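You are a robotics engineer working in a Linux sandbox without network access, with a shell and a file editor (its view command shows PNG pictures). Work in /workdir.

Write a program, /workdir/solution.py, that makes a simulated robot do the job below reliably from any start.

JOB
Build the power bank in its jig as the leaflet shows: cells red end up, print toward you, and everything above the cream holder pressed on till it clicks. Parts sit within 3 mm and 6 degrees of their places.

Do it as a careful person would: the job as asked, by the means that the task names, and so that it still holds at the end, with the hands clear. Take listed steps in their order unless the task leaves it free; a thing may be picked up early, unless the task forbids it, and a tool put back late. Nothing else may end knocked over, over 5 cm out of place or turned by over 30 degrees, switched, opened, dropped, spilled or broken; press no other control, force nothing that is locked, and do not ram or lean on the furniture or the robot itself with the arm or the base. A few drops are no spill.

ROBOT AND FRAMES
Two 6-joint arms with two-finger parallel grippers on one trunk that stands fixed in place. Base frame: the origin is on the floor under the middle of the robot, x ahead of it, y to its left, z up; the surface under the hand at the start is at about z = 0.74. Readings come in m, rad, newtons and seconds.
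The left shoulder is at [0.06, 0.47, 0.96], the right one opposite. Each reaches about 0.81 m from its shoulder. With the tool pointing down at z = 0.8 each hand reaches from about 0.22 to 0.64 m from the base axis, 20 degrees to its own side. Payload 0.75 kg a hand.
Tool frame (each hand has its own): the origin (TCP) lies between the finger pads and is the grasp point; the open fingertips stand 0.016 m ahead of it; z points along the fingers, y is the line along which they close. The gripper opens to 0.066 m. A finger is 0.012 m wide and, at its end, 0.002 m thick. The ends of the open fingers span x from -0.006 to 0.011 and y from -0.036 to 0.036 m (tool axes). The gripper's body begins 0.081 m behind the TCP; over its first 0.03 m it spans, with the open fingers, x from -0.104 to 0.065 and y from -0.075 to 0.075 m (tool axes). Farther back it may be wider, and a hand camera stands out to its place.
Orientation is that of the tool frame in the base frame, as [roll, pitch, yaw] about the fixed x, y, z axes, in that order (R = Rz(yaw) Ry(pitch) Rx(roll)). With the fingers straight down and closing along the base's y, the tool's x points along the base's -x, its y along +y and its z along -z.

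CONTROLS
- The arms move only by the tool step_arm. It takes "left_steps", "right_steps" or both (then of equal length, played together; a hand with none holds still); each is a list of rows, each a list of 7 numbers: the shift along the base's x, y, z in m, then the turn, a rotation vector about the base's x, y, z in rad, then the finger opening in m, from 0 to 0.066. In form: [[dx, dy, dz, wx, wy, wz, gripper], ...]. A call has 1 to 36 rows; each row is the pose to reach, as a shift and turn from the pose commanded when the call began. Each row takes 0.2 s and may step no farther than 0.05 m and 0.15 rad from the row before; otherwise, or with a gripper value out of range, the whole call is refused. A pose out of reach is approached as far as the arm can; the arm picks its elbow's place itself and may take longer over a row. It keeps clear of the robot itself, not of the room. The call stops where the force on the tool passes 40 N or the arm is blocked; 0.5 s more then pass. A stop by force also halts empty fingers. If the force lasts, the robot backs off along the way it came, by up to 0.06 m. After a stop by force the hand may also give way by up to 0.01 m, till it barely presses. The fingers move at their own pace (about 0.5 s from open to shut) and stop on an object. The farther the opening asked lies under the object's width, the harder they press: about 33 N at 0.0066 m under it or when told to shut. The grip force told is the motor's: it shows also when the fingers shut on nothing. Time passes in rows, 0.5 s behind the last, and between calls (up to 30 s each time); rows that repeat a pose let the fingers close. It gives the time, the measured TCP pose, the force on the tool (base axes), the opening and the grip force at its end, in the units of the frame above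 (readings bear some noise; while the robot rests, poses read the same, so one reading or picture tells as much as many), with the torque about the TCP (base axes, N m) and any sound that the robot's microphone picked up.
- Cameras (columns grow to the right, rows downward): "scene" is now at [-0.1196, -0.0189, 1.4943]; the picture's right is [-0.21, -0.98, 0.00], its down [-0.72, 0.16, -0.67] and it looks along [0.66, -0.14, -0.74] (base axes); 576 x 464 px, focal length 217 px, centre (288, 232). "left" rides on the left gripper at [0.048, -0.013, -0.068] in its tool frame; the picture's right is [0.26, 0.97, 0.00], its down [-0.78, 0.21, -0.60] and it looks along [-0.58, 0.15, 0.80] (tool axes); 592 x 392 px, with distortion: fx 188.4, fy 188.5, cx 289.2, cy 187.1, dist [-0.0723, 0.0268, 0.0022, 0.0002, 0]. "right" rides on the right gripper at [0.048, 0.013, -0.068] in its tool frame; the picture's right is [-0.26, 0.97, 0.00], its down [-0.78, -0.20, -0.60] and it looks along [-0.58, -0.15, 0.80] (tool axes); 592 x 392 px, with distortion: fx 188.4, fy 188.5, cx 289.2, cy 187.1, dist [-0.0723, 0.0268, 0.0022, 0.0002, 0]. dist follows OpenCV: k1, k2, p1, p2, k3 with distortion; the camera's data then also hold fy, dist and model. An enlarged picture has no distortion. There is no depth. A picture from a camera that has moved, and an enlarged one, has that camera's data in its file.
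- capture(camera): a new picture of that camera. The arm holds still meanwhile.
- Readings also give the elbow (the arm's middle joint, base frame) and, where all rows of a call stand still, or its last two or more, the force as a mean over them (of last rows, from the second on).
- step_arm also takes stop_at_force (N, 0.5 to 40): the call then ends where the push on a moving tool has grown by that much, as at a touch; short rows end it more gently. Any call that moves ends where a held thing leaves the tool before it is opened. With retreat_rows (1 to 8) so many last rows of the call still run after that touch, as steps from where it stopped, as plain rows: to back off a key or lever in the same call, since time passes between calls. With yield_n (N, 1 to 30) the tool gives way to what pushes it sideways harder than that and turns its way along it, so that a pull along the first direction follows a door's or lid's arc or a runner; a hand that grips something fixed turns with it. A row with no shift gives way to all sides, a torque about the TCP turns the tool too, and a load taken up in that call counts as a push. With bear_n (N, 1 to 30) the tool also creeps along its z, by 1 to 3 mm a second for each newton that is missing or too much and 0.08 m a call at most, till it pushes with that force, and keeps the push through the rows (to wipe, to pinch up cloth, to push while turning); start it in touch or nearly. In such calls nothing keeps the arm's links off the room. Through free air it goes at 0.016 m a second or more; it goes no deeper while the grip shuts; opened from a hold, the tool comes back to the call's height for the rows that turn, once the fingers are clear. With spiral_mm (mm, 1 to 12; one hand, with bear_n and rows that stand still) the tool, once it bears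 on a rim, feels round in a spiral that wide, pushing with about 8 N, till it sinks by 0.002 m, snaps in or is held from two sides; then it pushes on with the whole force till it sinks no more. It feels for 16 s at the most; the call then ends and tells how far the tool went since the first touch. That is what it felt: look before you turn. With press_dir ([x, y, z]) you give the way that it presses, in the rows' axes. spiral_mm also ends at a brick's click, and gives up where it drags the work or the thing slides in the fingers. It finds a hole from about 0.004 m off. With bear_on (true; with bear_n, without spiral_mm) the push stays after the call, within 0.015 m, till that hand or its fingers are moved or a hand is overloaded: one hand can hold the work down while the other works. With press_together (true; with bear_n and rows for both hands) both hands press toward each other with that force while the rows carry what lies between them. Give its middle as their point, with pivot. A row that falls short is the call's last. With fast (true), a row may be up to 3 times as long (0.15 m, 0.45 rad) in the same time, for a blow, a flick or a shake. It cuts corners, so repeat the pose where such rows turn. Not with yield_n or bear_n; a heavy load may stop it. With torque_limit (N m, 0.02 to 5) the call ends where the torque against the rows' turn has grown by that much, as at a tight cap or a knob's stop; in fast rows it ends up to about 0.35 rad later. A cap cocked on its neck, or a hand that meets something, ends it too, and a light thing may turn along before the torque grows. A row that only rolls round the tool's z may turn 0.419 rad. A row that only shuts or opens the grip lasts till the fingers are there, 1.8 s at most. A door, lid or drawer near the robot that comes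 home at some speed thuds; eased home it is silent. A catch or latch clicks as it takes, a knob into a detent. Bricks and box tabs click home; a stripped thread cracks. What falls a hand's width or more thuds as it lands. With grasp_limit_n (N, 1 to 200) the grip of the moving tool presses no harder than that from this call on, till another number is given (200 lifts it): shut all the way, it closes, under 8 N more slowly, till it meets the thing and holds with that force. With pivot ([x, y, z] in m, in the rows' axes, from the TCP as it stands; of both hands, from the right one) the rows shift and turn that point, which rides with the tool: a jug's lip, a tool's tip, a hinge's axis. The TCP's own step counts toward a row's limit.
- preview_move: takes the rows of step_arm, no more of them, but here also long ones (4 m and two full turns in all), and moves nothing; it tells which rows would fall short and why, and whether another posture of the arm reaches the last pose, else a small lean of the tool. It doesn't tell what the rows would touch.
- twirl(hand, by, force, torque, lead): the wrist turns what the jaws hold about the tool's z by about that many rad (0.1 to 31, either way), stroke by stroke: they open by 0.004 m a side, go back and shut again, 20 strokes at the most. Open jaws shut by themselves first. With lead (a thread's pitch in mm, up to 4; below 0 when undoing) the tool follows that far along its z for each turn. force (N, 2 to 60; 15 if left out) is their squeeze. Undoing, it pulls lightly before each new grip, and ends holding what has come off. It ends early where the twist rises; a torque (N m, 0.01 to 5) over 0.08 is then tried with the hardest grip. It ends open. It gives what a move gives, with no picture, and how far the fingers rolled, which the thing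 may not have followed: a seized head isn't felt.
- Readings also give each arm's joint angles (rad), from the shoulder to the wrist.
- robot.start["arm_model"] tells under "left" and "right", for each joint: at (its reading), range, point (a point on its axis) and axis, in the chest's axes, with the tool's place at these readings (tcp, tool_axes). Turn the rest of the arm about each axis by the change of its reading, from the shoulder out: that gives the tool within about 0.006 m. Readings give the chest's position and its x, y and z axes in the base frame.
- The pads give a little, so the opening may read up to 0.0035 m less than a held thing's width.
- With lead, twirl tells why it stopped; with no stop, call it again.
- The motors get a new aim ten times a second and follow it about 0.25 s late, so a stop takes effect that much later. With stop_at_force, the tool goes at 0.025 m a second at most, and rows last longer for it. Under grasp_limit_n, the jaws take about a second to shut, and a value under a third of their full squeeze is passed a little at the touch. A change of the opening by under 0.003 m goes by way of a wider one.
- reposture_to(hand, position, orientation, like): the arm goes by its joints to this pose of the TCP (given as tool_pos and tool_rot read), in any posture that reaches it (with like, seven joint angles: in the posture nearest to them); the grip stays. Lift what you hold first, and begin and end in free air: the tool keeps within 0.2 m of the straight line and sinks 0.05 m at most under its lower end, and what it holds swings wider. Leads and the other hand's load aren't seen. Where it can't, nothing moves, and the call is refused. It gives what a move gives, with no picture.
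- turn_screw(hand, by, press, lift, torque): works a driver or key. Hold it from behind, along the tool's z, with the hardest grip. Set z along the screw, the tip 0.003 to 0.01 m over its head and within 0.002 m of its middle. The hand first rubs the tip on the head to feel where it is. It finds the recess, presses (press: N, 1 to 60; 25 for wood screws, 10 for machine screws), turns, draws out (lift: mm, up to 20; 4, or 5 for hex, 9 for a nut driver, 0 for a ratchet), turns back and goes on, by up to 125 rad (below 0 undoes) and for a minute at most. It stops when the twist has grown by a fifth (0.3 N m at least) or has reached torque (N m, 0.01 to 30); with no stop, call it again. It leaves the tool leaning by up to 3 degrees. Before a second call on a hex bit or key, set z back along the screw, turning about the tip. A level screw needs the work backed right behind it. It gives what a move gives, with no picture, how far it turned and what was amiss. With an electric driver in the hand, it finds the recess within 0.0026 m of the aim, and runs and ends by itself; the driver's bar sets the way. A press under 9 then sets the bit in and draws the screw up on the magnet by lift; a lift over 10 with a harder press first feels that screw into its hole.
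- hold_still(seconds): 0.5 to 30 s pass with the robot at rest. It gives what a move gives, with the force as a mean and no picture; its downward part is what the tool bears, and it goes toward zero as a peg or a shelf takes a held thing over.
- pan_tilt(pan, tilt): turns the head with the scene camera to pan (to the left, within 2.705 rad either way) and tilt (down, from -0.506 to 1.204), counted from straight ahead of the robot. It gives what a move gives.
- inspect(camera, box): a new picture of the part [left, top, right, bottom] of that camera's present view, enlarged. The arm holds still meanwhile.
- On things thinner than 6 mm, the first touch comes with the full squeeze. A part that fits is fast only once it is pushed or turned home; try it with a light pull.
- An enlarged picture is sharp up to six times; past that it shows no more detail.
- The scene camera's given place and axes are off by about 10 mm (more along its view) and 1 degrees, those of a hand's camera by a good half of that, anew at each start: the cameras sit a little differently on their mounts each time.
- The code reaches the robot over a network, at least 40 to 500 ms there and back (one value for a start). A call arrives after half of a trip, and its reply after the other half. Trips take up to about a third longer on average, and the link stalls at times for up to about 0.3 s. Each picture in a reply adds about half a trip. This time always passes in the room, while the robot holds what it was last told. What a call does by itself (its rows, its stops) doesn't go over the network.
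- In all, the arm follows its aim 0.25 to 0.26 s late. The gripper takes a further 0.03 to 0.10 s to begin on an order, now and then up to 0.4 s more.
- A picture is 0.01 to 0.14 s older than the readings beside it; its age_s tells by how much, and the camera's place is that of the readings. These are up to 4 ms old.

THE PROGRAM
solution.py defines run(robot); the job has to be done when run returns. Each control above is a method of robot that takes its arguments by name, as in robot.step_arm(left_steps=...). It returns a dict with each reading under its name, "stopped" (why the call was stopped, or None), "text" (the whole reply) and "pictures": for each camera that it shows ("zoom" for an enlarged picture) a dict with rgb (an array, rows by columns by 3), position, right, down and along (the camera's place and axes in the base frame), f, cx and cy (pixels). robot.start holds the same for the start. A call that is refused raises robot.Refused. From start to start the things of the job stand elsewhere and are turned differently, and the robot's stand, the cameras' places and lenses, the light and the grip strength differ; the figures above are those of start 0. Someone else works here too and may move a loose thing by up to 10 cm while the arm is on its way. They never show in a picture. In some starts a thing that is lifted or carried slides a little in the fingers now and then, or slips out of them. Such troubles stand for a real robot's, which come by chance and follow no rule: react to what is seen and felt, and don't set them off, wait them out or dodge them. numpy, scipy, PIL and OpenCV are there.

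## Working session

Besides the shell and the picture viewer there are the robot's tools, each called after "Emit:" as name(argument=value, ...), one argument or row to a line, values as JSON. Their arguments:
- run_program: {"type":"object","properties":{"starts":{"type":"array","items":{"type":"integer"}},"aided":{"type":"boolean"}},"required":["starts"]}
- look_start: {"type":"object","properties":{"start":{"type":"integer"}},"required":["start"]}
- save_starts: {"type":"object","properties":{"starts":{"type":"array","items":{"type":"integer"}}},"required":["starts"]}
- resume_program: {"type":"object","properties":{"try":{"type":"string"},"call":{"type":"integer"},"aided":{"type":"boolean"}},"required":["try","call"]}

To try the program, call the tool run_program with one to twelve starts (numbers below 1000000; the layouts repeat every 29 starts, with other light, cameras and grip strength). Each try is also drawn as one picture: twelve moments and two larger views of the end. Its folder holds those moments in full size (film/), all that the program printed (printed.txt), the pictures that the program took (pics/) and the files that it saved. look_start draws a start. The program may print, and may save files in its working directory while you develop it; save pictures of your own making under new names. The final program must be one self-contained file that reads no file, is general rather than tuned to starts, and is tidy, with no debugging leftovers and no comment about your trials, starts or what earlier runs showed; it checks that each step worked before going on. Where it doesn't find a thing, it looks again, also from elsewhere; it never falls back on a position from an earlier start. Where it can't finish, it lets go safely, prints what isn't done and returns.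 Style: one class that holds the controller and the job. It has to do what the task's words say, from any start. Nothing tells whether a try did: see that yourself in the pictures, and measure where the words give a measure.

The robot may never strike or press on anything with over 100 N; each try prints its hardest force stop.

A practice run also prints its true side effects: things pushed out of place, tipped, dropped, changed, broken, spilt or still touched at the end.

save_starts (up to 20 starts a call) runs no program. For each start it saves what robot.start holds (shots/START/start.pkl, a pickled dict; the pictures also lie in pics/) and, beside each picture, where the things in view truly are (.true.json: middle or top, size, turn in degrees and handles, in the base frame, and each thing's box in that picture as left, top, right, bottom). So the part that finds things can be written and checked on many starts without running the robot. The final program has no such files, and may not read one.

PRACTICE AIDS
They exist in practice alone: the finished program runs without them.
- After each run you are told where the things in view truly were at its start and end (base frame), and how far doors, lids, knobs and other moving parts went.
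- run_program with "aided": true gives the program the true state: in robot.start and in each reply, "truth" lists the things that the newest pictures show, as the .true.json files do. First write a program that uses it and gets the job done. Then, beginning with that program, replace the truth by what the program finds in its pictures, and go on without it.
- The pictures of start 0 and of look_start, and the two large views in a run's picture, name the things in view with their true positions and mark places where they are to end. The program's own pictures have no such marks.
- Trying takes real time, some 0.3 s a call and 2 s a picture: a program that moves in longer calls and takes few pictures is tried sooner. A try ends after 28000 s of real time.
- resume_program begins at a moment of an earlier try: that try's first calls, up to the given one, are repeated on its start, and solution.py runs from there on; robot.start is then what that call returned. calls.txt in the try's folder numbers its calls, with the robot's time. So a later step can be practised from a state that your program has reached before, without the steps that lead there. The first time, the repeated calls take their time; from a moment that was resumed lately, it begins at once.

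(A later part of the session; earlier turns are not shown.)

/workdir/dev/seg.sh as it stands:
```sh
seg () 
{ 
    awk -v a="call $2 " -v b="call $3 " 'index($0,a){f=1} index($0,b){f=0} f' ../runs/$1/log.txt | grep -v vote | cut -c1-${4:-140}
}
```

Emit:
run_program(
  starts=[19,20,21,22,23,24,25,26,27,28,67,61],
  aided=true,
)

```text
start 19: the program ran to its end; ended at 1937 s after 1325 calls; force stops 0; side effects: none; picture: runs/039_start19/film.png
truly, at the start (base frame, m): teal battery cell middle [0.456, 0.407, 0.772], turned -40.0 degrees; teal battery cell middle [0.42, 0.26, 0.78], turned 67.0 degrees; teal battery cell middle [0.375, 0.147, 0.749], turned -90.0 degrees; teal battery cell middle [0.458, -0.158, 0.78], turned -170.0 degrees; teal battery cell middle [0.665, 0.289, 0.78], turned -2.0 degrees; teal battery cell middle [0.513, 0.243, 0.78], turned -70.0 degrees; teal battery cell middle [0.513, 0.191, 0.78], turned -30.0 degrees; teal battery cell middle [0.695, 0.131, 0.78], turned -157.0 degrees; cream cell holder middle [0.608, 0.27, 0.763], turned -90.0 degrees; red contact rail middle [0.534, 0.376, 0.75], turned 97.0 degrees; red contact rail middle [0.611, 0.079, 0.754], turned -114.0 degrees; green charge board middle [0.429, -0.065, 0.76], turned 21.0 degrees; white charge display middle [0.391, -0.329, 0.748], turned 58.0 degrees; grey case shell middle [0.577, -0.249, 0.792], turned -176.0 degrees; black case lid middle [0.569, -0.417, 0.759], turned 24.0 degrees; orange button cap middle [0.412, -0.494, 0.747], turned 25.0 degrees
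truly, at the end (base frame, m): teal battery cell middle [0.646, -0.103, 0.784], turned 83.0 degrees; teal battery cell middle [0.602, -0.025, 0.784], turned 94.0 degrees; teal battery cell middle [0.646, -0.051, 0.784], turned -121.0 degrees; teal battery cell middle [0.646, -0.026, 0.784], turned -100.0 degrees; teal battery cell middle [0.646, -0.078, 0.784], turned -118.0 degrees; teal battery cell middle [0.602, -0.051, 0.784], turned -171.0 degrees; teal battery cell middle [0.602, -0.077, 0.784], turned 127.0 degrees; teal battery cell middle [0.601, -0.103, 0.784], turned 110.0 degrees; cream cell holder middle [0.624, -0.065, 0.812], turned 90.0 degrees; red contact rail middle [0.602, -0.065, 0.816], turned 90.0 degrees; red contact rail middle [0.646, -0.065, 0.816], turned -91.0 degrees; green charge board middle [0.624, -0.065, 0.827], turned -90.0 degrees; white charge display middle [0.624, -0.089, 0.832], turned -90.0 degrees; grey case shell middle [0.624, -0.065, 0.796], turned -90.0 degrees; black case lid middle [0.624, -0.065, 0.845], turned -90.0 degrees; orange button cap middle [0.623, -0.106, 0.841], turned -103.0 degrees
ce:48 ce:47 ce!:39 ce:63 ce:31 ce:49 ce:65 ce:61 ce!:23 ce!:27 ce!:16 ce!:23 ce!:27 ce:69 ho:46 ra:47 ra!:16 ra:56 bo:69 di:39 sh:53 li:56 bu:88 pl:44 pl:79 pl:68 owed 0 left 0
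calls 1301 pics 352 real 2357 s cpu 304

start 20: the program ran to its end; ended at 1931 s after 1410 calls; force stops 0; side effects: none; picture: runs/039_start20/film.png
truly, at the start (base frame, m): teal battery cell middle [0.448, 0.295, 0.78], turned 90.0 degrees; teal battery cell middle [0.448, 0.243, 0.78], turned 130.0 degrees; teal battery cell middle [0.349, 0.197, 0.772], turned 75.0 degrees; teal battery cell middle [0.425, -0.051, 0.78], turned 33.0 degrees; teal battery cell middle [0.688, 0.308, 0.78], turned 151.0 degrees; teal battery cell middle [0.513, 0.243, 0.78], turned -70.0 degrees; teal battery cell middle [0.487, 0.207, 0.78], turned 104.0 degrees; teal battery cell middle [0.67, 0.124, 0.78], turned -120.0 degrees; cream cell holder middle [0.608, 0.27, 0.763], turned -90.0 degrees; red contact rail middle [0.408, 0.244, 0.754], turned 100.0 degrees; red contact rail middle [0.682, 0.182, 0.754], turned -180.0 degrees; green charge board middle [0.519, 0.008, 0.76], turned -57.0 degrees; white charge display middle [0.39, -0.082, 0.749], turned -106.0 degrees; grey case shell middle [0.619, -0.211, 0.792], turned -140.0 degrees; black case lid middle [0.615, -0.396, 0.759], turned -2.0 degrees; white dust plug middle [0.51, -0.488, 0.75], turned -113.0 degrees
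truly, at the end (base frame, m): teal battery cell middle [0.644, -0.078, 0.784], turned -40.0 degrees; teal battery cell middle [0.6, -0.026, 0.784], turned 153.0 degrees; teal battery cell middle [0.645, -0.052, 0.784], turned 10.0 degrees; teal battery cell middle [0.644, -0.026, 0.784], turned -11.0 degrees; teal battery cell middle [0.6, -0.078, 0.784], turned 30.0 degrees; teal battery cell middle [0.6, -0.052, 0.784], turned -161.0 degrees; teal battery cell middle [0.644, -0.104, 0.784], turned -123.0 degrees; teal battery cell middle [0.6, -0.104, 0.784], turned 59.0 degrees; cream cell holder middle [0.622, -0.065, 0.812], turned -90.0 degrees; red contact rail middle [0.6, -0.065, 0.816], turned 90.0 degrees; red contact rail middle [0.644, -0.065, 0.816], turned 89.0 degrees; green charge board middle [0.622, -0.065, 0.827], turned -90.0 degrees; white charge display middle [0.622, -0.089, 0.832], turned -89.0 degrees; grey case shell middle [0.622, -0.065, 0.796], turned -89.0 degrees; black case lid middle [0.622, -0.065, 0.845], turned -89.0 degrees; orange button cap middle [0.622, -0.106, 0.841], turned -56.0 degrees
ce:50 ce:30 ce:58 ce:36 ce:51 ce:52 ce:62 ce:63 ho:49 ra:45 ra:79 bo!:32 bo:126 di:78 sh:38 li:123 bu:66 pl!:27 pl:57 pl!:73 pl:44 pl:92 owed 0 left 0
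calls 1394 pics 339 real 2386 s cpu 292

start 21: the program ran to its end; ended at 2320 s after 1365 calls; force stops 0; side effects: none; picture: runs/039_start21/film.png
truly, at the start (base frame, m): teal battery cell middle [0.448, 0.295, 0.78], turned 90.0 degrees; teal battery cell middle [0.448, 0.243, 0.78], turned 130.0 degrees; teal battery cell middle [0.448, 0.191, 0.78], turned 170.0 degrees; teal battery cell middle [0.357, 0.169, 0.772], turned -110.0 degrees; teal battery cell middle [0.67, 0.368, 0.749], turned 174.0 degrees; teal battery cell middle [0.513, 0.243, 0.78], turned -70.0 degrees; teal battery cell middle [0.513, 0.191, 0.78], turned -30.0 degrees; teal battery cell middle [0.541, 0.128, 0.78], turned -50.0 degrees; cream cell holder middle [0.608, 0.27, 0.763], turned -90.0 degrees; red contact rail middle [0.692, 0.197, 0.754], turned 57.0 degrees; red contact rail middle [0.384, -0.018, 0.75], turned 75.0 degrees; green charge board middle [0.535, -0.05, 0.76], turned 58.0 degrees; white charge display middle [0.528, -0.188, 0.756], turned 10.0 degrees; grey case shell middle [0.609, -0.297, 0.792], turned -33.0 degrees; black case lid middle [0.362, -0.342, 0.755], turned 3.0 degrees; orange button cap middle [0.555, -0.499, 0.747], turned 97.0 degrees
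truly, at the end (base frame, m): teal battery cell middle [0.646, -0.051, 0.784], turned -2.0 degrees; teal battery cell middle [0.646, -0.078, 0.784], turned 32.0 degrees; teal battery cell middle [0.602, -0.025, 0.784], turned 123.0 degrees; teal battery cell middle [0.645, -0.026, 0.784], turned -137.0 degrees; teal battery cell middle [0.602, -0.103, 0.784], turned -161.0 degrees; teal battery cell middle [0.646, -0.103, 0.784], turned -169.0 degrees; teal battery cell middle [0.601, -0.051, 0.784], turned -125.0 degrees; teal battery cell middle [0.602, -0.077, 0.784], turned 150.0 degrees; cream cell holder middle [0.623, -0.064, 0.812], turned 90.0 degrees; red contact rail middle [0.645, -0.064, 0.816], turned -91.0 degrees; red contact rail middle [0.601, -0.064, 0.816], turned 89.0 degrees; green charge board middle [0.623, -0.064, 0.827], turned -90.0 degrees; white charge display middle [0.623, -0.088, 0.832], turned -90.0 degrees; grey case shell middle [0.623, -0.064, 0.796], turned -90.0 degrees; black case lid middle [0.623, -0.064, 0.845], turned -90.0 degrees; orange button cap middle [0.623, -0.106, 0.841], turned -160.0 degrees
ce:56 ce:67 ce:50 ce:30 ce:64 ce:58 ce:61 ce!:24 ce:51 ho:48 ra:28 ra!:17 ra!:24 ra:68 bo:63 di:59 sh:65 li!:19 li:79 bu:68 pl:39 pl:73 pl!:100 pl:79 owed 0 left 0
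calls 1341 pics 342 real 2702 s cpu 303

start 22: the program ran to its end; ended at 1328 s after 791 calls; force stops 0; side effects: none; picture: runs/039_start22/film.png
truly, at the start (base frame, m): teal battery cell middle [0.394, 0.349, 0.772], turned -138.0 degrees; teal battery cell middle [0.396, 0.26, 0.772], turned -114.0 degrees; teal battery cell middle [0.356, 0.15, 0.772], turned -70.0 degrees; teal battery cell middle [0.363, -0.042, 0.749], turned -88.0 degrees; teal battery cell middle [0.709, 0.286, 0.78], turned -91.0 degrees; teal battery cell middle [0.513, 0.243, 0.78], turned -70.0 degrees; teal battery cell middle [0.516, 0.096, 0.78], turned 95.0 degrees; teal battery cell middle [0.466, 0.078, 0.78], turned 66.0 degrees; cream cell holder middle [0.608, 0.27, 0.763], turned -90.0 degrees; red contact rail middle [0.577, 0.356, 0.75], turned 171.0 degrees; red contact rail middle [0.676, 0.128, 0.754], turned -103.0 degrees; green charge board middle [0.526, -0.219, 0.76], turned 139.0 degrees; white charge display middle [0.534, 0.054, 0.756], turned -7.0 degrees; grey case shell middle [0.628, -0.235, 0.792], turned -90.0 degrees; black case lid middle [0.568, -0.491, 0.757], turned -109.0 degrees; white dust plug middle [0.414, -0.451, 0.758], turned -8.0 degrees
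truly, at the end (base frame, m): teal battery cell middle [0.646, -0.103, 0.784], turned 89.0 degrees; teal battery cell middle [0.602, -0.077, 0.784], turned 171.0 degrees; teal battery cell middle [0.646, -0.025, 0.784], turned -117.0 degrees; teal battery cell middle [0.602, -0.051, 0.784], turned 113.0 degrees; teal battery cell middle [0.602, -0.103, 0.784], turned 57.0 degrees; teal battery cell middle [0.602, -0.025, 0.784], turned -62.0 degrees; teal battery cell middle [0.646, -0.078, 0.784], turned 79.0 degrees; teal battery cell middle [0.646, -0.051, 0.784], turned 27.0 degrees; cream cell holder middle [0.624, -0.064, 0.812], turned -90.0 degrees; red contact rail middle [0.602, -0.064, 0.816], turned 90.0 degrees; red contact rail middle [0.733, 0.138, 0.749], turned -94.0 degrees; green charge board middle [0.526, -0.219, 0.76], turned 139.0 degrees; white charge display middle [0.534, 0.054, 0.756], turned -7.0 degrees; grey case shell middle [0.628, -0.235, 0.792], turned -90.0 degrees; black case lid middle [0.568, -0.491, 0.757], turned -109.0 degrees; white dust plug middle [0.414, -0.451, 0.758], turned -8.0 degrees
ce:73 ce:31 ce:32 ce:27 ce:69 ce:25 ce:48 ce:65 ho:47 ra:45 ra!:20 ra!:43 ra!:42 ra!:43 ra!:36 ra!:10 ra!:8 ra!:9 ra!:16 ra!:44 owed 0 left 9
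calls 783 pics 269 real 1935 s cpu 361

start 23: the program ran to its end; ended at 1944 s after 1197 calls; force stops 0; side effects: none; picture: runs/039_start23/film.png
truly, at the start (base frame, m): teal battery cell middle [0.469, 0.384, 0.772], turned 27.0 degrees; teal battery cell middle [0.448, 0.243, 0.78], turned 130.0 degrees; teal battery cell middle [0.275, 0.126, 0.772], turned 32.0 degrees; teal battery cell middle [0.355, 0.153, 0.772], turned -147.0 degrees; teal battery cell middle [0.513, 0.295, 0.78], turned -110.0 degrees; teal battery cell middle [0.679, 0.269, 0.78], turned -53.0 degrees; teal battery cell middle [0.513, 0.191, 0.78], turned -30.0 degrees; teal battery cell middle [0.513, 0.139, 0.78], turned 10.0 degrees; cream cell holder middle [0.608, 0.27, 0.763], turned -90.0 degrees; red contact rail middle [0.403, 0.294, 0.756], turned -169.0 degrees; red contact rail middle [0.357, 0.053, 0.75], turned 121.0 degrees; green charge board middle [0.413, -0.062, 0.76], turned 137.0 degrees; grey case shell middle [0.576, -0.201, 0.792], turned -25.0 degrees; black case lid middle [0.736, -0.374, 0.758], turned 174.0 degrees; orange button cap middle [0.352, -0.202, 0.747], turned -134.0 degrees; white dust plug middle [0.416, -0.254, 0.758], turned 26.0 degrees
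truly, at the end (base frame, m): teal battery cell middle [0.645, -0.103, 0.784], turned -145.0 degrees; teal battery cell middle [0.645, -0.078, 0.784], turned -103.0 degrees; teal battery cell middle [0.644, -0.026, 0.784], turned -34.0 degrees; teal battery cell middle [0.644, -0.052, 0.784], turned 159.0 degrees; teal battery cell middle [0.601, -0.052, 0.784], turned 24.0 degrees; teal battery cell middle [0.601, -0.104, 0.784], turned 122.0 degrees; teal battery cell middle [0.601, -0.026, 0.784], turned -78.0 degrees; teal battery cell middle [0.601, -0.078, 0.784], turned -127.0 degrees; cream cell holder middle [0.623, -0.065, 0.812], turned 90.0 degrees; red contact rail middle [0.645, -0.065, 0.816], turned -91.0 degrees; red contact rail middle [0.601, -0.065, 0.816], turned 90.0 degrees; green charge board middle [0.623, -0.065, 0.827], turned -90.0 degrees; white charge display middle [0.623, -0.089, 0.832], turned -87.0 degrees; grey case shell middle [0.623, -0.065, 0.796], turned -90.0 degrees; black case lid middle [0.623, -0.065, 0.845], turned -90.0 degrees; orange button cap middle [0.623, -0.106, 0.841], turned 148.0 degrees
ce:55 ce:32 ce:54 ce:37 ce:50 ce:73 ce:49 ce:49 ho:52 ra:30 ra:70 bo:79 di:80 sh:73 li:100 bu:68 pl:41 pl:71 pl:43 owed 0 left 0
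calls 1172 pics 286 real 2174 s cpu 230

start 24: the program ran to its end; ended at 3267 s after 2526 calls; force stops 2, the hardest at 47 N; side effects: none; picture: runs/039_start24/film.png
truly, at the start (base frame, m): teal battery cell middle [0.463, 0.348, 0.772], turned -41.0 degrees; teal battery cell middle [0.448, 0.243, 0.78], turned 130.0 degrees; teal battery cell middle [0.448, 0.191, 0.78], turned 170.0 degrees; teal battery cell middle [0.375, -0.025, 0.749], turned 92.0 degrees; teal battery cell middle [0.626, 0.388, 0.772], turned -112.0 degrees; teal battery cell middle [0.541, 0.252, 0.78], turned 175.0 degrees; teal battery cell middle [0.513, 0.191, 0.78], turned -30.0 degrees; teal battery cell middle [0.513, 0.139, 0.78], turned 10.0 degrees; cream cell holder middle [0.643, 0.29, 0.763], turned -163.0 degrees; red contact rail middle [0.613, 0.09, 0.754], turned 89.0 degrees; red contact rail middle [0.351, 0.273, 0.75], turned 55.0 degrees; green charge board middle [0.383, -0.256, 0.753], turned 3.0 degrees; white charge display middle [0.427, -0.216, 0.757], turned -42.0 degrees; grey case shell middle [0.608, -0.247, 0.792], turned 167.0 degrees; black case lid middle [0.66, -0.444, 0.759], turned -139.0 degrees; white dust plug middle [0.533, -0.14, 0.758], turned 31.0 degrees
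truly, at the end (base frame, m): teal battery cell middle [0.643, -0.054, 0.784], turned 170.0 degrees; teal battery cell middle [0.598, -0.028, 0.784], turned -177.0 degrees; teal battery cell middle [0.643, -0.105, 0.784], turned -61.0 degrees; teal battery cell middle [0.643, -0.028, 0.784], turned -78.0 degrees; teal battery cell middle [0.643, -0.079, 0.784], turned 113.0 degrees; teal battery cell middle [0.599, -0.054, 0.784], turned 81.0 degrees; teal battery cell middle [0.599, -0.08, 0.784], turned 142.0 degrees; teal battery cell middle [0.599, -0.106, 0.784], turned -90.0 degrees; cream cell holder middle [0.621, -0.067, 0.812], turned -90.0 degrees; red contact rail middle [0.643, -0.067, 0.816], turned 89.0 degrees; red contact rail middle [0.599, -0.067, 0.816], turned -90.0 degrees; green charge board middle [0.62, -0.067, 0.827], turned -90.0 degrees; white charge display middle [0.62, -0.091, 0.832], turned -87.0 degrees; grey case shell middle [0.621, -0.067, 0.796], turned -90.0 degrees; black case lid middle [0.621, -0.067, 0.845], turned -90.0 degrees; orange button cap middle [0.62, -0.108, 0.842], turned -167.0 degrees
ce:70 ce:52 ce:51 ce:30 ce:57 ce:49 ce:68 ce:62 ho:50 ra:44 ra!:18 ra!:22 ra!:124 ra:94 bo:80 di:68 sh:69 li:71 bu:82 pl:36 pl!:125 pl!:118 pl!:25 pl:97 pl!:244 pl:134 owed 2 left 0
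calls 2509 pics 439 real 3789 s cpu 372

start 25: the program ran to its end; ended at 1251 s after 732 calls; force stops 0; side effects: none; picture: runs/039_start25/film.png
truly, at the start (base frame, m): teal battery cell middle [0.488, 0.35, 0.772], turned 9.0 degrees; teal battery cell middle [0.448, 0.243, 0.78], turned 130.0 degrees; teal battery cell middle [0.448, 0.191, 0.78], turned 170.0 degrees; teal battery cell middle [0.319, 0.082, 0.772], turned -43.0 degrees; teal battery cell middle [0.68, 0.333, 0.78], turned -8.0 degrees; teal battery cell middle [0.513, 0.243, 0.78], turned -70.0 degrees; teal battery cell middle [0.513, 0.191, 0.78], turned -30.0 degrees; teal battery cell middle [0.513, 0.139, 0.78], turned 10.0 degrees; cream cell holder middle [0.608, 0.27, 0.763], turned -90.0 degrees; red contact rail middle [0.406, 0.195, 0.754], turned -92.0 degrees; red contact rail middle [0.656, 0.083, 0.754], turned 70.0 degrees; green charge board middle [0.492, -0.049, 0.759], turned -90.0 degrees; white charge display middle [0.369, 0.042, 0.748], turned 51.0 degrees; grey case shell middle [0.427, -0.308, 0.792], turned -147.0 degrees; black case lid middle [0.607, -0.266, 0.759], turned -68.0 degrees; orange button cap middle [0.417, -0.133, 0.755], turned -32.0 degrees
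truly, at the end (base frame, m): teal battery cell middle [0.645, -0.051, 0.784], turned -116.0 degrees; teal battery cell middle [0.644, -0.078, 0.784], turned 7.0 degrees; teal battery cell middle [0.6, -0.026, 0.784], turned 134.0 degrees; teal battery cell middle [0.645, -0.026, 0.784], turned -98.0 degrees; teal battery cell middle [0.602, -0.104, 0.784], turned -133.0 degrees; teal battery cell middle [0.646, -0.104, 0.784], turned 173.0 degrees; teal battery cell middle [0.601, -0.052, 0.784], turned 171.0 degrees; teal battery cell middle [0.601, -0.079, 0.784], turned -151.0 degrees; cream cell holder middle [0.623, -0.065, 0.812], turned 91.0 degrees; red contact rail middle [0.601, -0.065, 0.816], turned 91.0 degrees; red contact rail middle [0.684, 0.072, 0.754], turned 67.0 degrees; green charge board middle [0.492, -0.049, 0.759], turned -90.0 degrees; white charge display middle [0.369, 0.042, 0.748], turned 51.0 degrees; grey case shell middle [0.427, -0.308, 0.792], turned -147.0 degrees; black case lid middle [0.607, -0.266, 0.759], turned -68.0 degrees; orange button cap middle [0.417, -0.133, 0.755], turned -32.0 degrees
ce:44 ce:47 ce:51 ce:26 ce:72 ce:48 ce:49 ce:46 ho:44 ra:61 ra!:17 ra!:19 ra!:20 ra!:19 ra!:18 ra!:20 ra!:18 ra!:19 ra!:19 ra!:19 owed 0 left 9
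calls 725 pics 225 real 1885 s cpu 359

start 26: the program ran to its end; ended at 1748 s after 1136 calls; force stops 0; side effects: none; picture: runs/039_start26/film.png
truly, at the start (base frame, m): teal battery cell middle [0.487, 0.369, 0.749], turned -5.0 degrees; teal battery cell middle [0.448, 0.243, 0.78], turned 130.0 degrees; teal battery cell middle [0.448, 0.191, 0.78], turned 170.0 degrees; teal battery cell middle [0.327, -0.014, 0.772], turned -160.0 degrees; teal battery cell middle [0.541, 0.348, 0.772], turned -73.0 degrees; teal battery cell middle [0.513, 0.243, 0.78], turned -70.0 degrees; teal battery cell middle [0.513, 0.191, 0.78], turned -30.0 degrees; teal battery cell middle [0.559, 0.1, 0.78], turned -47.0 degrees; cream cell holder middle [0.64, 0.275, 0.763], turned -131.0 degrees; red contact rail middle [0.425, -0.047, 0.754], turned -87.0 degrees; red contact rail middle [0.423, 0.067, 0.754], turned 36.0 degrees; green charge board middle [0.371, 0.2, 0.752], turned 96.0 degrees; white charge display middle [0.427, -0.361, 0.756], turned -85.0 degrees; grey case shell middle [0.487, -0.47, 0.792], turned 136.0 degrees; black case lid middle [0.632, -0.202, 0.759], turned 8.0 degrees; orange button cap middle [0.542, -0.146, 0.755], turned -174.0 degrees
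truly, at the end (base frame, m): teal battery cell middle [0.644, -0.078, 0.784], turned 58.0 degrees; teal battery cell middle [0.644, -0.053, 0.784], turned 1.0 degrees; teal battery cell middle [0.6, -0.027, 0.784], turned 124.0 degrees; teal battery cell middle [0.644, -0.027, 0.784], turned 173.0 degrees; teal battery cell middle [0.644, -0.104, 0.784], turned 141.0 degrees; teal battery cell middle [0.6, -0.052, 0.784], turned -129.0 degrees; teal battery cell middle [0.6, -0.079, 0.784], turned -98.0 degrees; teal battery cell middle [0.6, -0.104, 0.784], turned -115.0 degrees; cream cell holder middle [0.622, -0.066, 0.812], turned -91.0 degrees; red contact rail middle [0.644, -0.066, 0.816], turned -92.0 degrees; red contact rail middle [0.6, -0.066, 0.816], turned -91.0 degrees; green charge board middle [0.622, -0.066, 0.827], turned -90.0 degrees; white charge display middle [0.622, -0.09, 0.832], turned -89.0 degrees; grey case shell middle [0.622, -0.066, 0.796], turned -91.0 degrees; black case lid middle [0.622, -0.066, 0.845], turned -91.0 degrees; orange button cap middle [0.622, -0.107, 0.841], turned -120.0 degrees
ce:43 ce:58 ce:52 ce:29 ce:50 ce:52 ce:46 ce:50 ho:48 ra:62 ra:70 bo:104 di:60 sh:52 li:95 bu:41 pl:44 pl:70 pl:33 owed 0 left 0
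calls 1127 pics 285 real 2024 s cpu 231

start 27: the program ran to its end; ended at 2192 s after 1555 calls; force stops 0; side effects: none; picture: runs/039_start27/film.png
truly, at the start (base frame, m): teal battery cell middle [0.43, 0.468, 0.749], turned 1.0 degrees; teal battery cell middle [0.448, 0.343, 0.78], turned 130.0 degrees; teal battery cell middle [0.448, 0.291, 0.78], turned 170.0 degrees; teal battery cell middle [0.396, 0.152, 0.772], turned 147.0 degrees; teal battery cell middle [0.605, 0.411, 0.78], turned 174.0 degrees; teal battery cell middle [0.555, 0.33, 0.78], turned -119.0 degrees; teal battery cell middle [0.513, 0.291, 0.78], turned -30.0 degrees; teal battery cell middle [0.699, 0.188, 0.78], turned -34.0 degrees; cream cell holder middle [0.684, 0.43, 0.756], turned 103.0 degrees; red contact rail middle [0.352, 0.394, 0.75], turned 161.0 degrees; red contact rail middle [0.35, 0.199, 0.75], turned 167.0 degrees; green charge board middle [0.364, 0.032, 0.751], turned 119.0 degrees; white charge display middle [0.39, -0.327, 0.748], turned -7.0 degrees; grey case shell middle [0.644, -0.201, 0.792], turned -50.0 degrees; black case lid middle [0.373, -0.165, 0.755], turned 82.0 degrees; orange button cap middle [0.499, -0.263, 0.755], turned 103.0 degrees
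truly, at the end (base frame, m): teal battery cell middle [0.644, 0.024, 0.784], turned -105.0 degrees; teal battery cell middle [0.644, 0.049, 0.784], turned 137.0 degrees; teal battery cell middle [0.601, -0.002, 0.784], turned 112.0 degrees; teal battery cell middle [0.644, -0.002, 0.784], turned 143.0 degrees; teal battery cell middle [0.601, 0.024, 0.784], turned 159.0 degrees; teal battery cell middle [0.6, 0.049, 0.784], turned -94.0 degrees; teal battery cell middle [0.644, 0.075, 0.784], turned -115.0 degrees; teal battery cell middle [0.6, 0.075, 0.784], turned -39.0 degrees; cream cell holder middle [0.622, 0.036, 0.812], turned 91.0 degrees; red contact rail middle [0.6, 0.036, 0.816], turned -90.0 degrees; red contact rail middle [0.644, 0.036, 0.816], turned 91.0 degrees; green charge board middle [0.622, 0.036, 0.827], turned -89.0 degrees; white charge display middle [0.623, 0.012, 0.832], turned -90.0 degrees; grey case shell middle [0.622, 0.036, 0.796], turned -90.0 degrees; black case lid middle [0.622, 0.036, 0.847], turned -90.0 degrees; orange button cap middle [0.623, -0.005, 0.841], turned 16.0 degrees
ce:74 ce:44 ce:43 ce:28 ce:27 ce:29 ce:29 ce:28 ho:30 ra:42 ra!:12 ra:90 bo:131 di:45 sh:78 li!:142 li:93 bu!:78 bu!:85 bu:58 pl:79 pl:113 pl:109 owed 0 left 0
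calls 1538 pics 388 real 2663 s cpu 323

start 28: the program ran to its end; ended at 1849 s after 1026 calls; force stops 0; side effects: none; picture: runs/039_start28/film.png
truly, at the start (base frame, m): teal battery cell middle [0.474, 0.334, 0.78], turned 32.0 degrees; teal battery cell middle [0.448, 0.243, 0.78], turned 130.0 degrees; teal battery cell middle [0.298, 0.162, 0.772], turned 0.0 degrees; teal battery cell middle [0.344, -0.151, 0.772], turned 100.0 degrees; teal battery cell middle [0.531, 0.325, 0.78], turned 68.0 degrees; teal battery cell middle [0.513, 0.243, 0.78], turned -70.0 degrees; teal battery cell middle [0.513, 0.191, 0.78], turned -30.0 degrees; teal battery cell middle [0.619, 0.04, 0.78], turned -76.0 degrees; cream cell holder middle [0.608, 0.27, 0.763], turned -90.0 degrees; red contact rail middle [0.699, 0.2, 0.754], turned -107.0 degrees; red contact rail middle [0.615, 0.124, 0.754], turned -81.0 degrees; green charge board middle [0.5, -0.073, 0.759], turned -99.0 degrees; white charge display middle [0.519, -0.359, 0.756], turned 165.0 degrees; grey case shell middle [0.628, -0.235, 0.792], turned -90.0 degrees; black case lid middle [0.467, -0.487, 0.757], turned 146.0 degrees; orange button cap middle [0.41, -0.096, 0.755], turned -59.0 degrees
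truly, at the end (base frame, m): teal battery cell middle [0.6, -0.027, 0.784], turned -178.0 degrees; teal battery cell middle [0.645, -0.052, 0.784], turned -56.0 degrees; teal battery cell middle [0.644, -0.027, 0.784], turned 33.0 degrees; teal battery cell middle [0.644, -0.104, 0.784], turned -99.0 degrees; teal battery cell middle [0.6, -0.053, 0.784], turned 111.0 degrees; teal battery cell middle [0.6, -0.079, 0.784], turned 155.0 degrees; teal battery cell middle [0.6, -0.105, 0.784], turned 111.0 degrees; cream cell holder middle [0.622, -0.066, 0.812], turned 90.0 degrees; red contact rail middle [0.644, -0.066, 0.816], turned 89.0 degrees; red contact rail middle [0.6, -0.066, 0.816], turned -90.0 degrees; green charge board middle [0.622, -0.066, 0.827], turned -90.0 degrees; white charge display middle [0.622, -0.09, 0.832], turned -90.0 degrees; grey case shell middle [0.622, -0.066, 0.796], turned -90.0 degrees; black case lid middle [0.622, -0.066, 0.847], turned -90.0 degrees; orange button cap middle [0.622, -0.107, 0.841], turned -134.0 degrees; white dust plug middle [0.622, -0.027, 0.845], turned -90.0 degrees
ce:44 ce:30 ce:52 ce:32 ce:53 ce:65 ce:51 ce:45 ho:43 ra!:19 ra:52 ra!:19 ra!:22 ra:66 bo:27 di:36 sh:35 li:65 bu:43 pl:38 pl:61 pl:46 owed 0 left 0
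calls 1011 pics 279 real 2198 s cpu 287

start 67: the program ran to its end; ended at 3026 s after 1906 calls; force stops 0; side effects: none; picture: runs/039_start67/film.png
truly, at the start (base frame, m): teal battery cell middle [0.425, 0.482, 0.772], turned -153.0 degrees; teal battery cell middle [0.448, 0.343, 0.78], turned 130.0 degrees; teal battery cell middle [0.312, 0.25, 0.772], turned -66.0 degrees; teal battery cell middle [0.284, 0.134, 0.772], turned -3.0 degrees; teal battery cell middle [0.593, 0.485, 0.749], turned -176.0 degrees; teal battery cell middle [0.554, 0.37, 0.78], turned -101.0 degrees; teal battery cell middle [0.562, 0.248, 0.78], turned -6.0 degrees; teal battery cell middle [0.548, 0.213, 0.78], turned -95.0 degrees; cream cell holder middle [0.693, 0.417, 0.756], turned -115.0 degrees; red contact rail middle [0.487, 0.465, 0.756], turned 81.0 degrees; red contact rail middle [0.656, 0.287, 0.754], turned -178.0 degrees; green charge board middle [0.355, 0.115, 0.752], turned 77.0 degrees; grey case shell middle [0.552, -0.144, 0.792], turned -37.0 degrees; black case lid middle [0.55, -0.4, 0.756], turned 13.0 degrees; orange button cap middle [0.452, -0.053, 0.755], turned -84.0 degrees; white dust plug middle [0.325, -0.31, 0.75], turned -172.0 degrees
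truly, at the end (base frame, m): teal battery cell middle [0.644, 0.023, 0.784], turned -155.0 degrees; teal battery cell middle [0.644, -0.003, 0.784], turned 141.0 degrees; teal battery cell middle [0.644, 0.076, 0.784], turned 6.0 degrees; teal battery cell middle [0.601, 0.075, 0.784], turned 140.0 degrees; teal battery cell middle [0.644, 0.049, 0.784], turned 175.0 degrees; teal battery cell middle [0.601, -0.003, 0.784], turned -162.0 degrees; cream cell holder middle [0.622, 0.036, 0.812], turned -90.0 degrees; red contact rail middle [0.6, 0.036, 0.816], turned 90.0 degrees; red contact rail middle [0.644, 0.036, 0.816], turned 91.0 degrees; green charge board middle [0.622, 0.036, 0.827], turned -89.0 degrees; white charge display middle [0.622, 0.012, 0.832], turned -91.0 degrees; grey case shell middle [0.622, 0.036, 0.796], turned -90.0 degrees; black case lid middle [0.622, 0.036, 0.845], turned -90.0 degrees; orange button cap middle [0.623, -0.005, 0.842], turned 125.0 degrees; white dust plug middle [0.622, 0.054, 0.843], turned 92.0 degrees; white dust plug middle [0.622, 0.032, 0.844], turned 92.0 degrees
ce:79 ce:30 ce:30 ce:26 ce:44 ce:30 ce:41 ce:30 ho:30 ra!:31 ra:58 ra!:134 ra!:13 ra!:170 ra:41 bo:78 di!:134 di:49 sh:73 li:151 bu!:109 bu!:108 bu!:13 bu:81 pl:40 pl:102 pl:100 owed 0 left 0
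calls 1876 pics 446 real 3276 s cpu 382

start 61: the program ran to its end; ended at 2353 s after 1412 calls; force stops 0; side effects: none; picture: runs/039_start61/film.png
truly, at the start (base frame, m): teal battery cell middle [0.491, 0.349, 0.772], turned 113.0 degrees; teal battery cell middle [0.448, 0.243, 0.78], turned 130.0 degrees; teal battery cell middle [0.385, 0.272, 0.772], turned 67.0 degrees; teal battery cell middle [0.362, 0.106, 0.772], turned -93.0 degrees; teal battery cell middle [0.549, 0.263, 0.78], turned 97.0 degrees; teal battery cell middle [0.513, 0.243, 0.78], turned -70.0 degrees; teal battery cell middle [0.513, 0.191, 0.78], turned -30.0 degrees; teal battery cell middle [0.534, 0.093, 0.78], turned -49.0 degrees; cream cell holder middle [0.608, 0.27, 0.763], turned -90.0 degrees; red contact rail middle [0.706, -0.143, 0.754], turned -73.0 degrees; red contact rail middle [0.513, -0.003, 0.754], turned 99.0 degrees; green charge board middle [0.384, -0.081, 0.753], turned -179.0 degrees; white charge display middle [0.535, -0.376, 0.756], turned 94.0 degrees; grey case shell middle [0.546, -0.214, 0.792], turned 28.0 degrees; black case lid middle [0.533, -0.494, 0.756], turned -89.0 degrees; orange button cap middle [0.377, -0.17, 0.747], turned -121.0 degrees
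truly, at the end (base frame, m): teal battery cell middle [0.601, -0.027, 0.784], turned 56.0 degrees; teal battery cell middle [0.645, -0.079, 0.784], turned -52.0 degrees; teal battery cell middle [0.645, -0.027, 0.784], turned -178.0 degrees; teal battery cell middle [0.601, -0.053, 0.784], turned -12.0 degrees; teal battery cell middle [0.601, -0.078, 0.784], turned 172.0 degrees; teal battery cell middle [0.601, -0.104, 0.784], turned 144.0 degrees; teal battery cell middle [0.645, -0.053, 0.784], turned -67.0 degrees; cream cell holder middle [0.623, -0.066, 0.812], turned -90.0 degrees; red contact rail middle [0.645, -0.066, 0.816], turned 89.0 degrees; green charge board middle [0.623, -0.066, 0.827], turned -90.0 degrees; white charge display middle [0.623, -0.09, 0.832], turned -91.0 degrees; grey case shell middle [0.623, -0.066, 0.796], turned -90.0 degrees; black case lid middle [0.623, -0.066, 0.845], turned -90.0 degrees; orange button cap middle [0.623, -0.107, 0.841], turned 140.0 degrees; white dust plug middle [0.623, -0.049, 0.843], turned -91.0 degrees; white dust plug middle [0.623, -0.028, 0.843], turned 88.0 degrees
ce:90 ce:31 ce:53 ce:33 ce:52 ce:62 ce:69 ce:49 ho:48 ra:50 ra!:37 ra!:24 ra!:18 ra!:31 ra:53 bo:75 di:39 sh:69 li:50 bu!:89 bu!:89 bu:25 pl:40 pl:72 pl:79 owed 0 left 0
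calls 1392 pics 346 real 2789 s cpu 326
```

```bash
cd /workdir/dev; python3 sm.py 039 rail 22 25 260
```

```text
22 rail @463 P9.1l pass seat
22 rail @508 P44.5l [fingers
22 rail @528 P106.3S [rail w
22 rail @571 P108.6S [rail w
22 rail @613 P108.1S [rail w
22 rail @656 P110.2S [out of
22 rail @692 P116.7S [out of
22 rail @702 Pinf [there is 
22 rail @710 Pinf [there is 
22 rail @719 P109.8S [rail w
22 rail @735 P118.4S [rail w
```

```bash
cd /workdir/dev; cat sm.py; cat lk.py; cat where.py
```

```text
"""sm.py run [parts] : one line per step of each start"""
import re,glob,sys
run=sys.argv[1]; parts=sys.argv[2].split(',') if len(sys.argv)>2 else None; only=sys.argv[3].split(',') if len(sys.argv)>3 else None
for f in sorted(glob.glob('/workdir/runs/%s_start*/log.txt'%run),key=lambda f:int(f.split('start')[1].split('/')[0])):
    k=f.split('start')[1].split('/')[0]; rows=[]
    if only and k not in only: continue
    for l in open(f):
        l=l.rstrip()
        if l.startswith('== '): rows.append([l.split()[1],'@'+(re.search(r'call (\d+)',l) or [0,''])[1]]); continue
        if not rows: continue
        o=rows[-1]; nums=lambda s:[float(x) for x in s.split()]
        if m:=re.match(r'  start (\S+)( \w)?',l): o.append('P'+m[1]+(m[2] or '').strip())
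        elif m:=re.match(r'  move \w+ (\w+) (\S+)',l): o.append(m[1]+(m[2] if m[1]=='seat' else ''))
        elif m:=re.match(r'   peck \d+ \[.*?\] (\S+) \[.*?\] \[(.*?)\]',l): o.append('k%.0f'%nums(m[2])[2]+('!' if float(m[1])>2.5 else ''))
        elif m:=re.match(r'   (sunk|jab \d+) \[(.*?)\]',l): o.append(m[1][0]+'%.1f'%nums(m[2])[2])
        elif m:=re.match(r'   seated (\S+) \[(.*?)\]',l): o.append('S%.1f'%nums(m[2])[2]+('?' if float(m[1])<.5 else ''))
        elif m:=re.match(r'   press (\w+)',l): o.append('p:'+m[1][:2])
        elif m:=re.match(r'  SOUND \d+ heard (.*)',l): o.append('<%s>'%m[1].replace(' ',''))
        elif l.startswith('Snag'): o.append('[%s]'%l[6:-1].replace('the ',''))
        elif l.startswith('  STOPPED'): o.append('STOP')
        elif m:=re.match(r'  (blocker|shove) (.*)',l): o.append('{%s %s}'%(m[1],m[2][:30]))
    for o in rows:
        if not parts or o[0] in parts: print(k,' '.join(o)[:int(sys.argv[4]) if len(sys.argv)>4 else 420])
"""lk.py run cols scale n n n : views with the believed things drawn in"""
from vw import *
import os
run,cols,sc=sys.argv[1],int(sys.argv[2]),float(sys.argv[3]); L,V=load(run); ims=[]; ns=sorted(V)
for a in sys.argv[4:]:
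    plain=a.endswith('p'); n=int(a.rstrip('p')); n=min(ns,key=lambda k:abs(k-n)); p=view(V[n]); nxt=[k for k in ns if k>n]
    job=job_from('%s/state_%04d.pkl'%(run,n))
    im=draw(p,*([] if plain else [(t.part.shape,t.pose) for t in job.things]),gamma=.75,scale=sc); cv2.putText(im,'%d %s'%(n,V[n]['arm']),(4,16),0,.55,(0,255,255),1); ims.append(im)
tile(ims,cols,'/workdir/pics/a.png')
"""where.py run word a b : true places (station frame, roughly) of things whose name has the word, as they change"""
from vw import *
L,V=load(sys.argv[1]); last=None; a,b=int(sys.argv[3]),int(sys.argv[4]); dy=.065-(.1 if int(sys.argv[1].split('start')[1])%29==9 else 0)
for e in L:
    s=[([round(-(t['centre'][1]+dy)*1e3),round((t['centre'][0]-.6225)*1e3),round((t['centre'][2]-.748)*1e3)],int(t['yaw']+90),t['tilt']) for t in e.get('truth',[]) or [] if sys.argv[2] in t['name']]
    if a<=e['n']<=b and (s and s!=last or e.get('stopped') or e.get('heard')): print(e['n'],e['call'][:4],s,(e.get('stopped') or '')[:70],e.get('heard') or '')
    last=s or last
```

```bash
cd /workdir/dev; python3 sm.py 039 cell,holder,rail,board,display,shell,lid,button,plug 19,20,21,22,23,24,25,26,27,28,67,61 330 | grep '\[\|STOP\|pop'
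```

```text
19 cell @141 P6.8l rest P3.5r seat3.5 [cell slipped out of fingers] STOP
19 cell @449 P10.2r [fingers missed cell]
19 cell @472 P21.2l [fingers missed cell]
19 cell @499 P10.4S [cell was hard to take and has been shoved aside]
19 cell @515 P5.6r STOP [cell slipped out of fingers]
19 cell @538 P17.8l pass [cell slipped out of fingers] STOP
19 rail @727 P34.0S [rail was hard to take and has been shoved aside]
20 board @621 P12.7l rest P9.0r [board is not where it was]
20 shell @857 P2.0r seat1.9 <pop> k54 s27.2 k10 s2.3 S0.4
20 plug @1084 P4.0r [fingers missed plug]
20 plug @1111 P15.4r seat7.3 <snap> <pop> j2.3 S2.2 p:pl <snap> S1.4
20 plug @1168 P12.0r seat7.6 j-0.1 S1.1 p:pl S3.1 S3.9 [plug is not in its seat]
20 plug @1285 P43.5l pass rest P26.2l pass seat24.6 <snap> j1.0 <pop> S1.4 p:pl <snap>
21 cell @432 P4.2l rest <thud> [cell slipped out of fingers] STOP
21 rail @583 P29.7S [rail was hard to take and has been shoved aside]
21 rail @600 P56.9S [rail was hard to take and has been shoved aside]
21 lid @879 P6.1r STOP [lid slipped out of fingers]
21 plug @1157 P22.7r seat19.6 j3.2 j9.2 [right arm fell short] <pop>
21 plug @1257 p:pl <snap> P26.2r seat25.8 <snap> j1.8 <pop> S2.4 p:pl <snap> S1.3
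22 rail @508 P44.5l [fingers missed rail]
22 rail @528 P106.3S [rail was hard to take and has been shoved aside]
22 rail @571 P108.6S [rail was hard to take and has been shoved aside]
22 rail @613 P108.1S [rail was hard to take and has been shoved aside]
22 rail @656 P110.2S [out of left arm's reach]
22 rail @692 P116.7S [out of left arm's reach]
22 rail @702 Pinf [there is no way to take rail]
22 rail @710 Pinf [there is no way to take rail]
22 rail @719 P109.8S [rail was hard to take and has been shoved aside]
22 rail @735 P118.4S [rail was hard to take and has been shoved aside]
23 display @676 P21.0l pass rest P11.5r rest P11.5r seat8.9 <snap> k0 <pop> S0.1
23 plug @1109 P23.7r seat22.4 <snap> j0.1 <pop> S1.6 p:pl <snap>
24 rail @579 P67.5S [rail was hard to take and has been shoved aside]
24 rail @597 P65.4S [rail was hard to take and has been shoved aside]
24 rail @619 P42.5l rest P17.0l pass seat12.8 k3 s3.2 S-2.0 S-1.1 p:ra S-0.7? p:ra S-2.8 S-1.3 [rail is not in its seat]
24 display @917 P13.0r pass pass seat4.6 <snap> k-0 <pop> S1.7
24 plug @1243 P10.6r seat4.2 j1.4 S-1.5 p:pl S-0.8 S-2.9 p:pl S-1.2 S-3.1 p:pl S-3.9 S0.0? [plug is not in its seat]
24 plug @1368 P10.3r seat1.1 j1.9 S1.0 p:pl S0.9 p:pl S1.3 p:pl S0.8 S0.6? [plug is not in its seat]
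24 plug @1486 P4.4r [fingers missed plug]
24 plug @1608 p:pl p:pl p:li p:li p:pl p:pl p:li p:li p:pl p:pl p:li STOP p:li S-0.4 S0.3 P25.1r [way leads out of reach]
24 plug @1852 p:pl p:pl p:li p:li S-0.0 S0.0? S-3.1 P38.6r seat24.4 <snap> j1.1 <thud> S1.6 p:pl p:pl p:pl p:li p:li p:pl p:pl p:pl p:bu <pop> p:li p:li p:pl p:pl p:pl p:li p:li p:pl p:pl p:pl p:bu p:li STOP p:li <snap> <pop> p:pl p:pl p:pl p:li p:li
25 rail @534 P79.9S [rail was hard to take and has been shoved aside]
25 rail @551 P95.4S [rail was hard to take and has been shoved aside]
25 rail @570 P98.9S [rail was hard to take and has been shoved aside]
25 rail @590 P99.7S [rail was hard to take and has been shoved aside]
25 rail @609 P98.3S [rail was hard to take and has been shoved aside]
25 rail @627 P96.9S [rail was hard to take and has been shoved aside]
25 rail @647 P100.0S [rail was hard to take and has been shoved aside]
25 rail @665 P96.4S [rail was hard to take and has been shoved aside]
25 rail @684 P97.6S [rail was hard to take and has been shoved aside]
25 rail @703 P96.2S [rail was hard to take and has been shoved aside]
26 plug @1072 P24.0r seat23.5 <snap> j0.3 <pop> S0.6 p:pl <snap>
27 rail @420 P19.7l [rail is not where it was]
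27 lid @776 P22.6l pass pass seat11.3 k3 k5 k5 k3 k3 k3 k7 k7 k8 k4 k4 k4 [lid does not enter its seat] [there is no place to set down lid] [there is no place to set down lid] [there is no place to set down lid]
27 button @1011 P9.6r rest P14.5r seat16.6 k8 k8 k8 k7 s6.8 k7 s6.9 k6 s6.7 [button does not enter its seat]
27 button @1089 P17.4r rest P15.0r seat15.2 k8 k8 k8 k7 s8.3 k7 k7 [button does not enter its seat]
27 plug @1424 P44.5r pass rest P26.1r pass seat23.1 <pop> j0.3 S2.0 p:pl <snap> <snap> S0.4
28 rail @461 P21.4S [rail was hard to take and has been shoved aside]
28 rail @532 P25.9S [rail was hard to take and has been shoved aside]
28 rail @551 P32.4S [rail was hard to take and has been shoved aside]
28 plug @944 P22.1r seat23.4 j1.1 <pop> S0.1 p:pl <snap> <snap>
61 rail @583 Pinf {blocker shell inf -> 39.5, 0.2} P39.5S [rail was hard to take and has been shoved aside]
61 rail @620 P47.9r [way leads out of reach]
61 rail @644 P49.4S [rail was hard to take and has been shoved aside]
61 rail @662 P32.0r pass [there is no free way for left arm]
61 button @979 P6.9r seat9.4 k9 k5 s6.1 S3.4 p:bu S1.5 p:bu S1.5 p:bu S1.5 [button does not go home]
61 button @1068 P19.6r seat3.2 k3 s1.4 S2.3 p:bu S1.5 p:bu S1.5 p:bu S1.5 [button does not go home]
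61 plug @1294 P33.3r pass pass seat21.8 <snap> j0.6 <pop> S1.2 p:pl <snap>
67 rail @386 P12.3l pass [there is no free way for right arm]
67 rail @475 P22.5l pass pass pass pass pass pass pass [rail does not get into a fit grasp]
67 rail @609 P21.7r [rail is not where it was]
67 rail @622 P31.5r pass seat13.6 k2 s1.6 S0.8? S-5.0? p:ra S0.3 S-5.1? p:ra S2.4 S-4.6 p:ra S0.0? S-4.6? p:ra S1.7 p:ra S0.9? S-1.9 p:ra S-0.8 S-4.4 [rail does not go home]
67 display @911 P29.7l pass pass seat17.0 k6 k5 k4 k4 k4 k4 k4 k4 k3 s3.7 k4 k4 k6 [display does not enter its seat]
67 button @1318 P13.4r rest P10.6r rest P10.6r rest P10.6r seat13.7 k6 s6.8 k6 s6.7 k7 k6 s6.9 k6 s7.0 k7 s7.0 [button does not enter its seat]
67 button @1427 P32.4l pass seat10.9 k6 s6.2 S5.9 p:bu S4.8 p:bu S5.8 S5.8 p:bu S5.4 [button does not go home]
67 button @1535 P23.6l [button is not where it was]
67 plug @1629 P10.2l seat10.4 <snap,pop> j0.9 S0.3
```

```bash
cd /workdir/dev; . ./seg.sh; seg 039_start22 508 613 170
```

```text
== rail [ 0. 22. 57.] call 508 real 1009 owed 0 try 0
   examined rail 1.54 [-1.   2.  -0.3 17.   8.  12.2] tilt 91
  chart [10.4 13.4]
  start 44.5 left [-39.546   1.585  16.628] 0.0088
   517 far 0.81/100 [-0.4  0.4  0.3] [-5. 17. 13.] sd [0.9 0.5 0.4] [9. 3. 5.]
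   519 near 0.79/86 [ 0.1 -0.2  0.2] [-0. -2.  0.] sd [0.6 0.4 0.2] [8. 3. 4.]
   521 at  [ 0.3 -0.1 -0.8] [-3. -3.  4.] 
   opening 0.3 for 8.8
Snag: the fingers missed the rail.
== rail [ 0. 22. 57.] call 528 real 1109 owed 1 try 1
   gone rail -0.37
     left red 0.09 [-184.  106.   10.] 0.89 rail
   doubt rail 0.89 [-203.   93.    8.] rail 0.86
   examined rail 0.92 [ -0.1  -0.3   0.7 -12.3  20.7  12.4] tilt 111
  chart [10.4 13.4]
  start 106.3 SHOVE left [-247.879  105.349   10.632 -204.879  105.349   10.632] 0.009000000000000001
   563 shove 0.71/196 [-1.4  5.6 -4.7] [-14.  14.  14.] sd [0.2 0.4 0.6] [13.  7.  6.]
   564 shoved  [-42.9  -1.    3.1] [-3. -3. -1.] 
Snag: the rail was hard to take and has been shoved aside.
== rail [ 0. 22. 57.] call 571 real 1259 owed 1 try 2
   gone rail 0.38
     left red 0.08 [-183.  104.   10.] 0.84 rail
   doubt rail 0.84 [-203.   94.    8.] rail 0.94
   examined rail 0.88 [ -0.3   0.5   1.6 -63.5   1.9 -10.8] tilt 110
  chart [10.4 13.4]
  start 108.6 SHOVE left [-247.75   104.902   11.106 -204.75   104.902   11.106] 0.009000000000000001
   607 shove 0.65/189 [-1.9  4.5 -4.4] [ 7. -3. -5.] sd [0.2 0.5 0.6] [15.  9.  6.]
   608 shoved  [-43.2  -0.6   3.6] [ 0. -1. -3.] 
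Snag: the rail was hard to take and has been shoved aside.
```

```bash
cd /workdir/dev; sed -i 's/%29==9 else 0/%29 in (9,27) else 0/' where.py; ./py where.py 039_start22 rail 500 620; . ./seg.sh; seg 039_start25 534 609 170;  ./py where.py 039_start25 rail 530 720; ./py lk.py 039_start22 3 1 517 519 524 563p 564p 607
```

```text
500 step [([0, -20, 75], 180, 2), ([-193, 53, 6], -13, 90)]  
501 step [([1, -22, 75], 180, 1), ([-193, 53, 6], -13, 90)]  
502 step [([-1, -19, 83], 180, 2), ([-193, 53, 6], -13, 90)]  
503 step [([0, -23, 75], 180, 1), ([-193, 53, 6], -13, 90)]  
504 step [([-1, -22, 78], 180, 2), ([-193, 53, 6], -13, 90)]  
505 step [([-1, -21, 68], 180, 2), ([-193, 53, 6], -13, 90)]  snap
506 step [([-1, -21, 68], 180, 0), ([-193, 53, 6], -13, 90)]  
522 step [([-1, -21, 68], 180, 0), ([-203, 110, 1], -4, 110)]  
== rail [ 0. 22. 57.] call 534 real 1009 owed 0 try 0
   examined rail 1.29 [ -0.4   0.5   1.2 -69.3  29.4   4.4] tilt 98
  chart [ 9.8 12.8]
  start 79.9 SHOVE left [-188.287   45.222   12.465 -170.952   74.542   12.465] 0.006
   544 shove 0.74/168 [-0.5  0.5 -1.6] [ 92. -42.  -7.] sd [0.4 0.4 0.4] [9. 4. 5.]
   546 shoved  [-1.7  3.6  0.2] [11. -3.  6.] 
Snag: the rail was hard to take and has been shoved aside.
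== rail [ 0. 22. 57.] call 551 real 1131 owed 1 try 1
   gone rail -0.12
     scene red 0.19 [-135.   62.   10.] 1.31 rail
   examined rail 1.30 [ -0.7  -0.4   1.4 -64.2  26.9  -1.4] tilt 99
  chart [ 9.8 12.8]
  start 95.4 SHOVE left [-173.6     83.814   18.532 -166.492   50.142   18.532] 0.009000000000000001
   562 shove 0.58/151 [-1.7 -0.5 -1.1] [ 42. -23.  -7.] sd [0.2 0.3 0.7] [13. 12.  5.]
   564 shoved  [ 1.1 -0.2 -6.8] [ 8.  2. -8.] 
Snag: the rail was hard to take and has been shoved aside.
== rail [ 0. 22. 57.] call 570 real 1189 owed 1 try 2
   gone rail -0.20
     scene red 0.19 [-135.   62.   10.] 1.33 rail
   examined rail 1.36 [ -0.4   0.    1.4 -57.4  20.7  -5.1] tilt 98
  chart [ 9.8 12.8]
  start 98.9 SHOVE left [-173.268   84.348   18.532 -166.281   50.651   18.532] 0.009000000000000001
   581 shove 0.62/155 [-2.1 -0.3 -2.4] [ 65. -28.   1.] sd [0.2 0.3 0.6] [14. 12.  5.]
   585 shoved  [-0.1  1.1 -5.6] [ 6. -3. -0.] 
Snag: the rail was hard to take and has been shoved aside.
== rail [ 0. 22. 57.] call 590 real 1313 owed 1 try 3
   gone rail -0.22
     scene red 0.19 [-135.   62.   10.] 1.32 rail
   examined rail 1.32 [ -0.5  -0.    1.4 -62.6  25.4  -2. ] tilt 99
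  chart [ 9.8 12.8]
  start 99.7 SHOVE left [-172.94    84.043   18.532 -178.096   56.382   18.532] 0.009000000000000001
   601 shove 0.61/163 [-1.7  0.1 -3. ] [ 72. -15.   2.] sd [0.2 0.3 0.6] [14. 12.  5.]
   603 shoved  [-2.2  3.  -4.7] [10.  2. -1.] 
Snag: the rail was hard to take and has been shoved aside.
530 step [([1, -22, 69], 181, 2), ([-148, 33, 6], 160, 90)]  
531 step [([0, -22, 68], 181, 0), ([-148, 33, 6], 160, 90)]  snap
546 step [([0, -22, 68], 181, 0), ([-137, 60, 6], 157, 90)]  
716 step [([0, -22, 68], 181, 0), ([-137, 62, 6], 157, 90)]  
```

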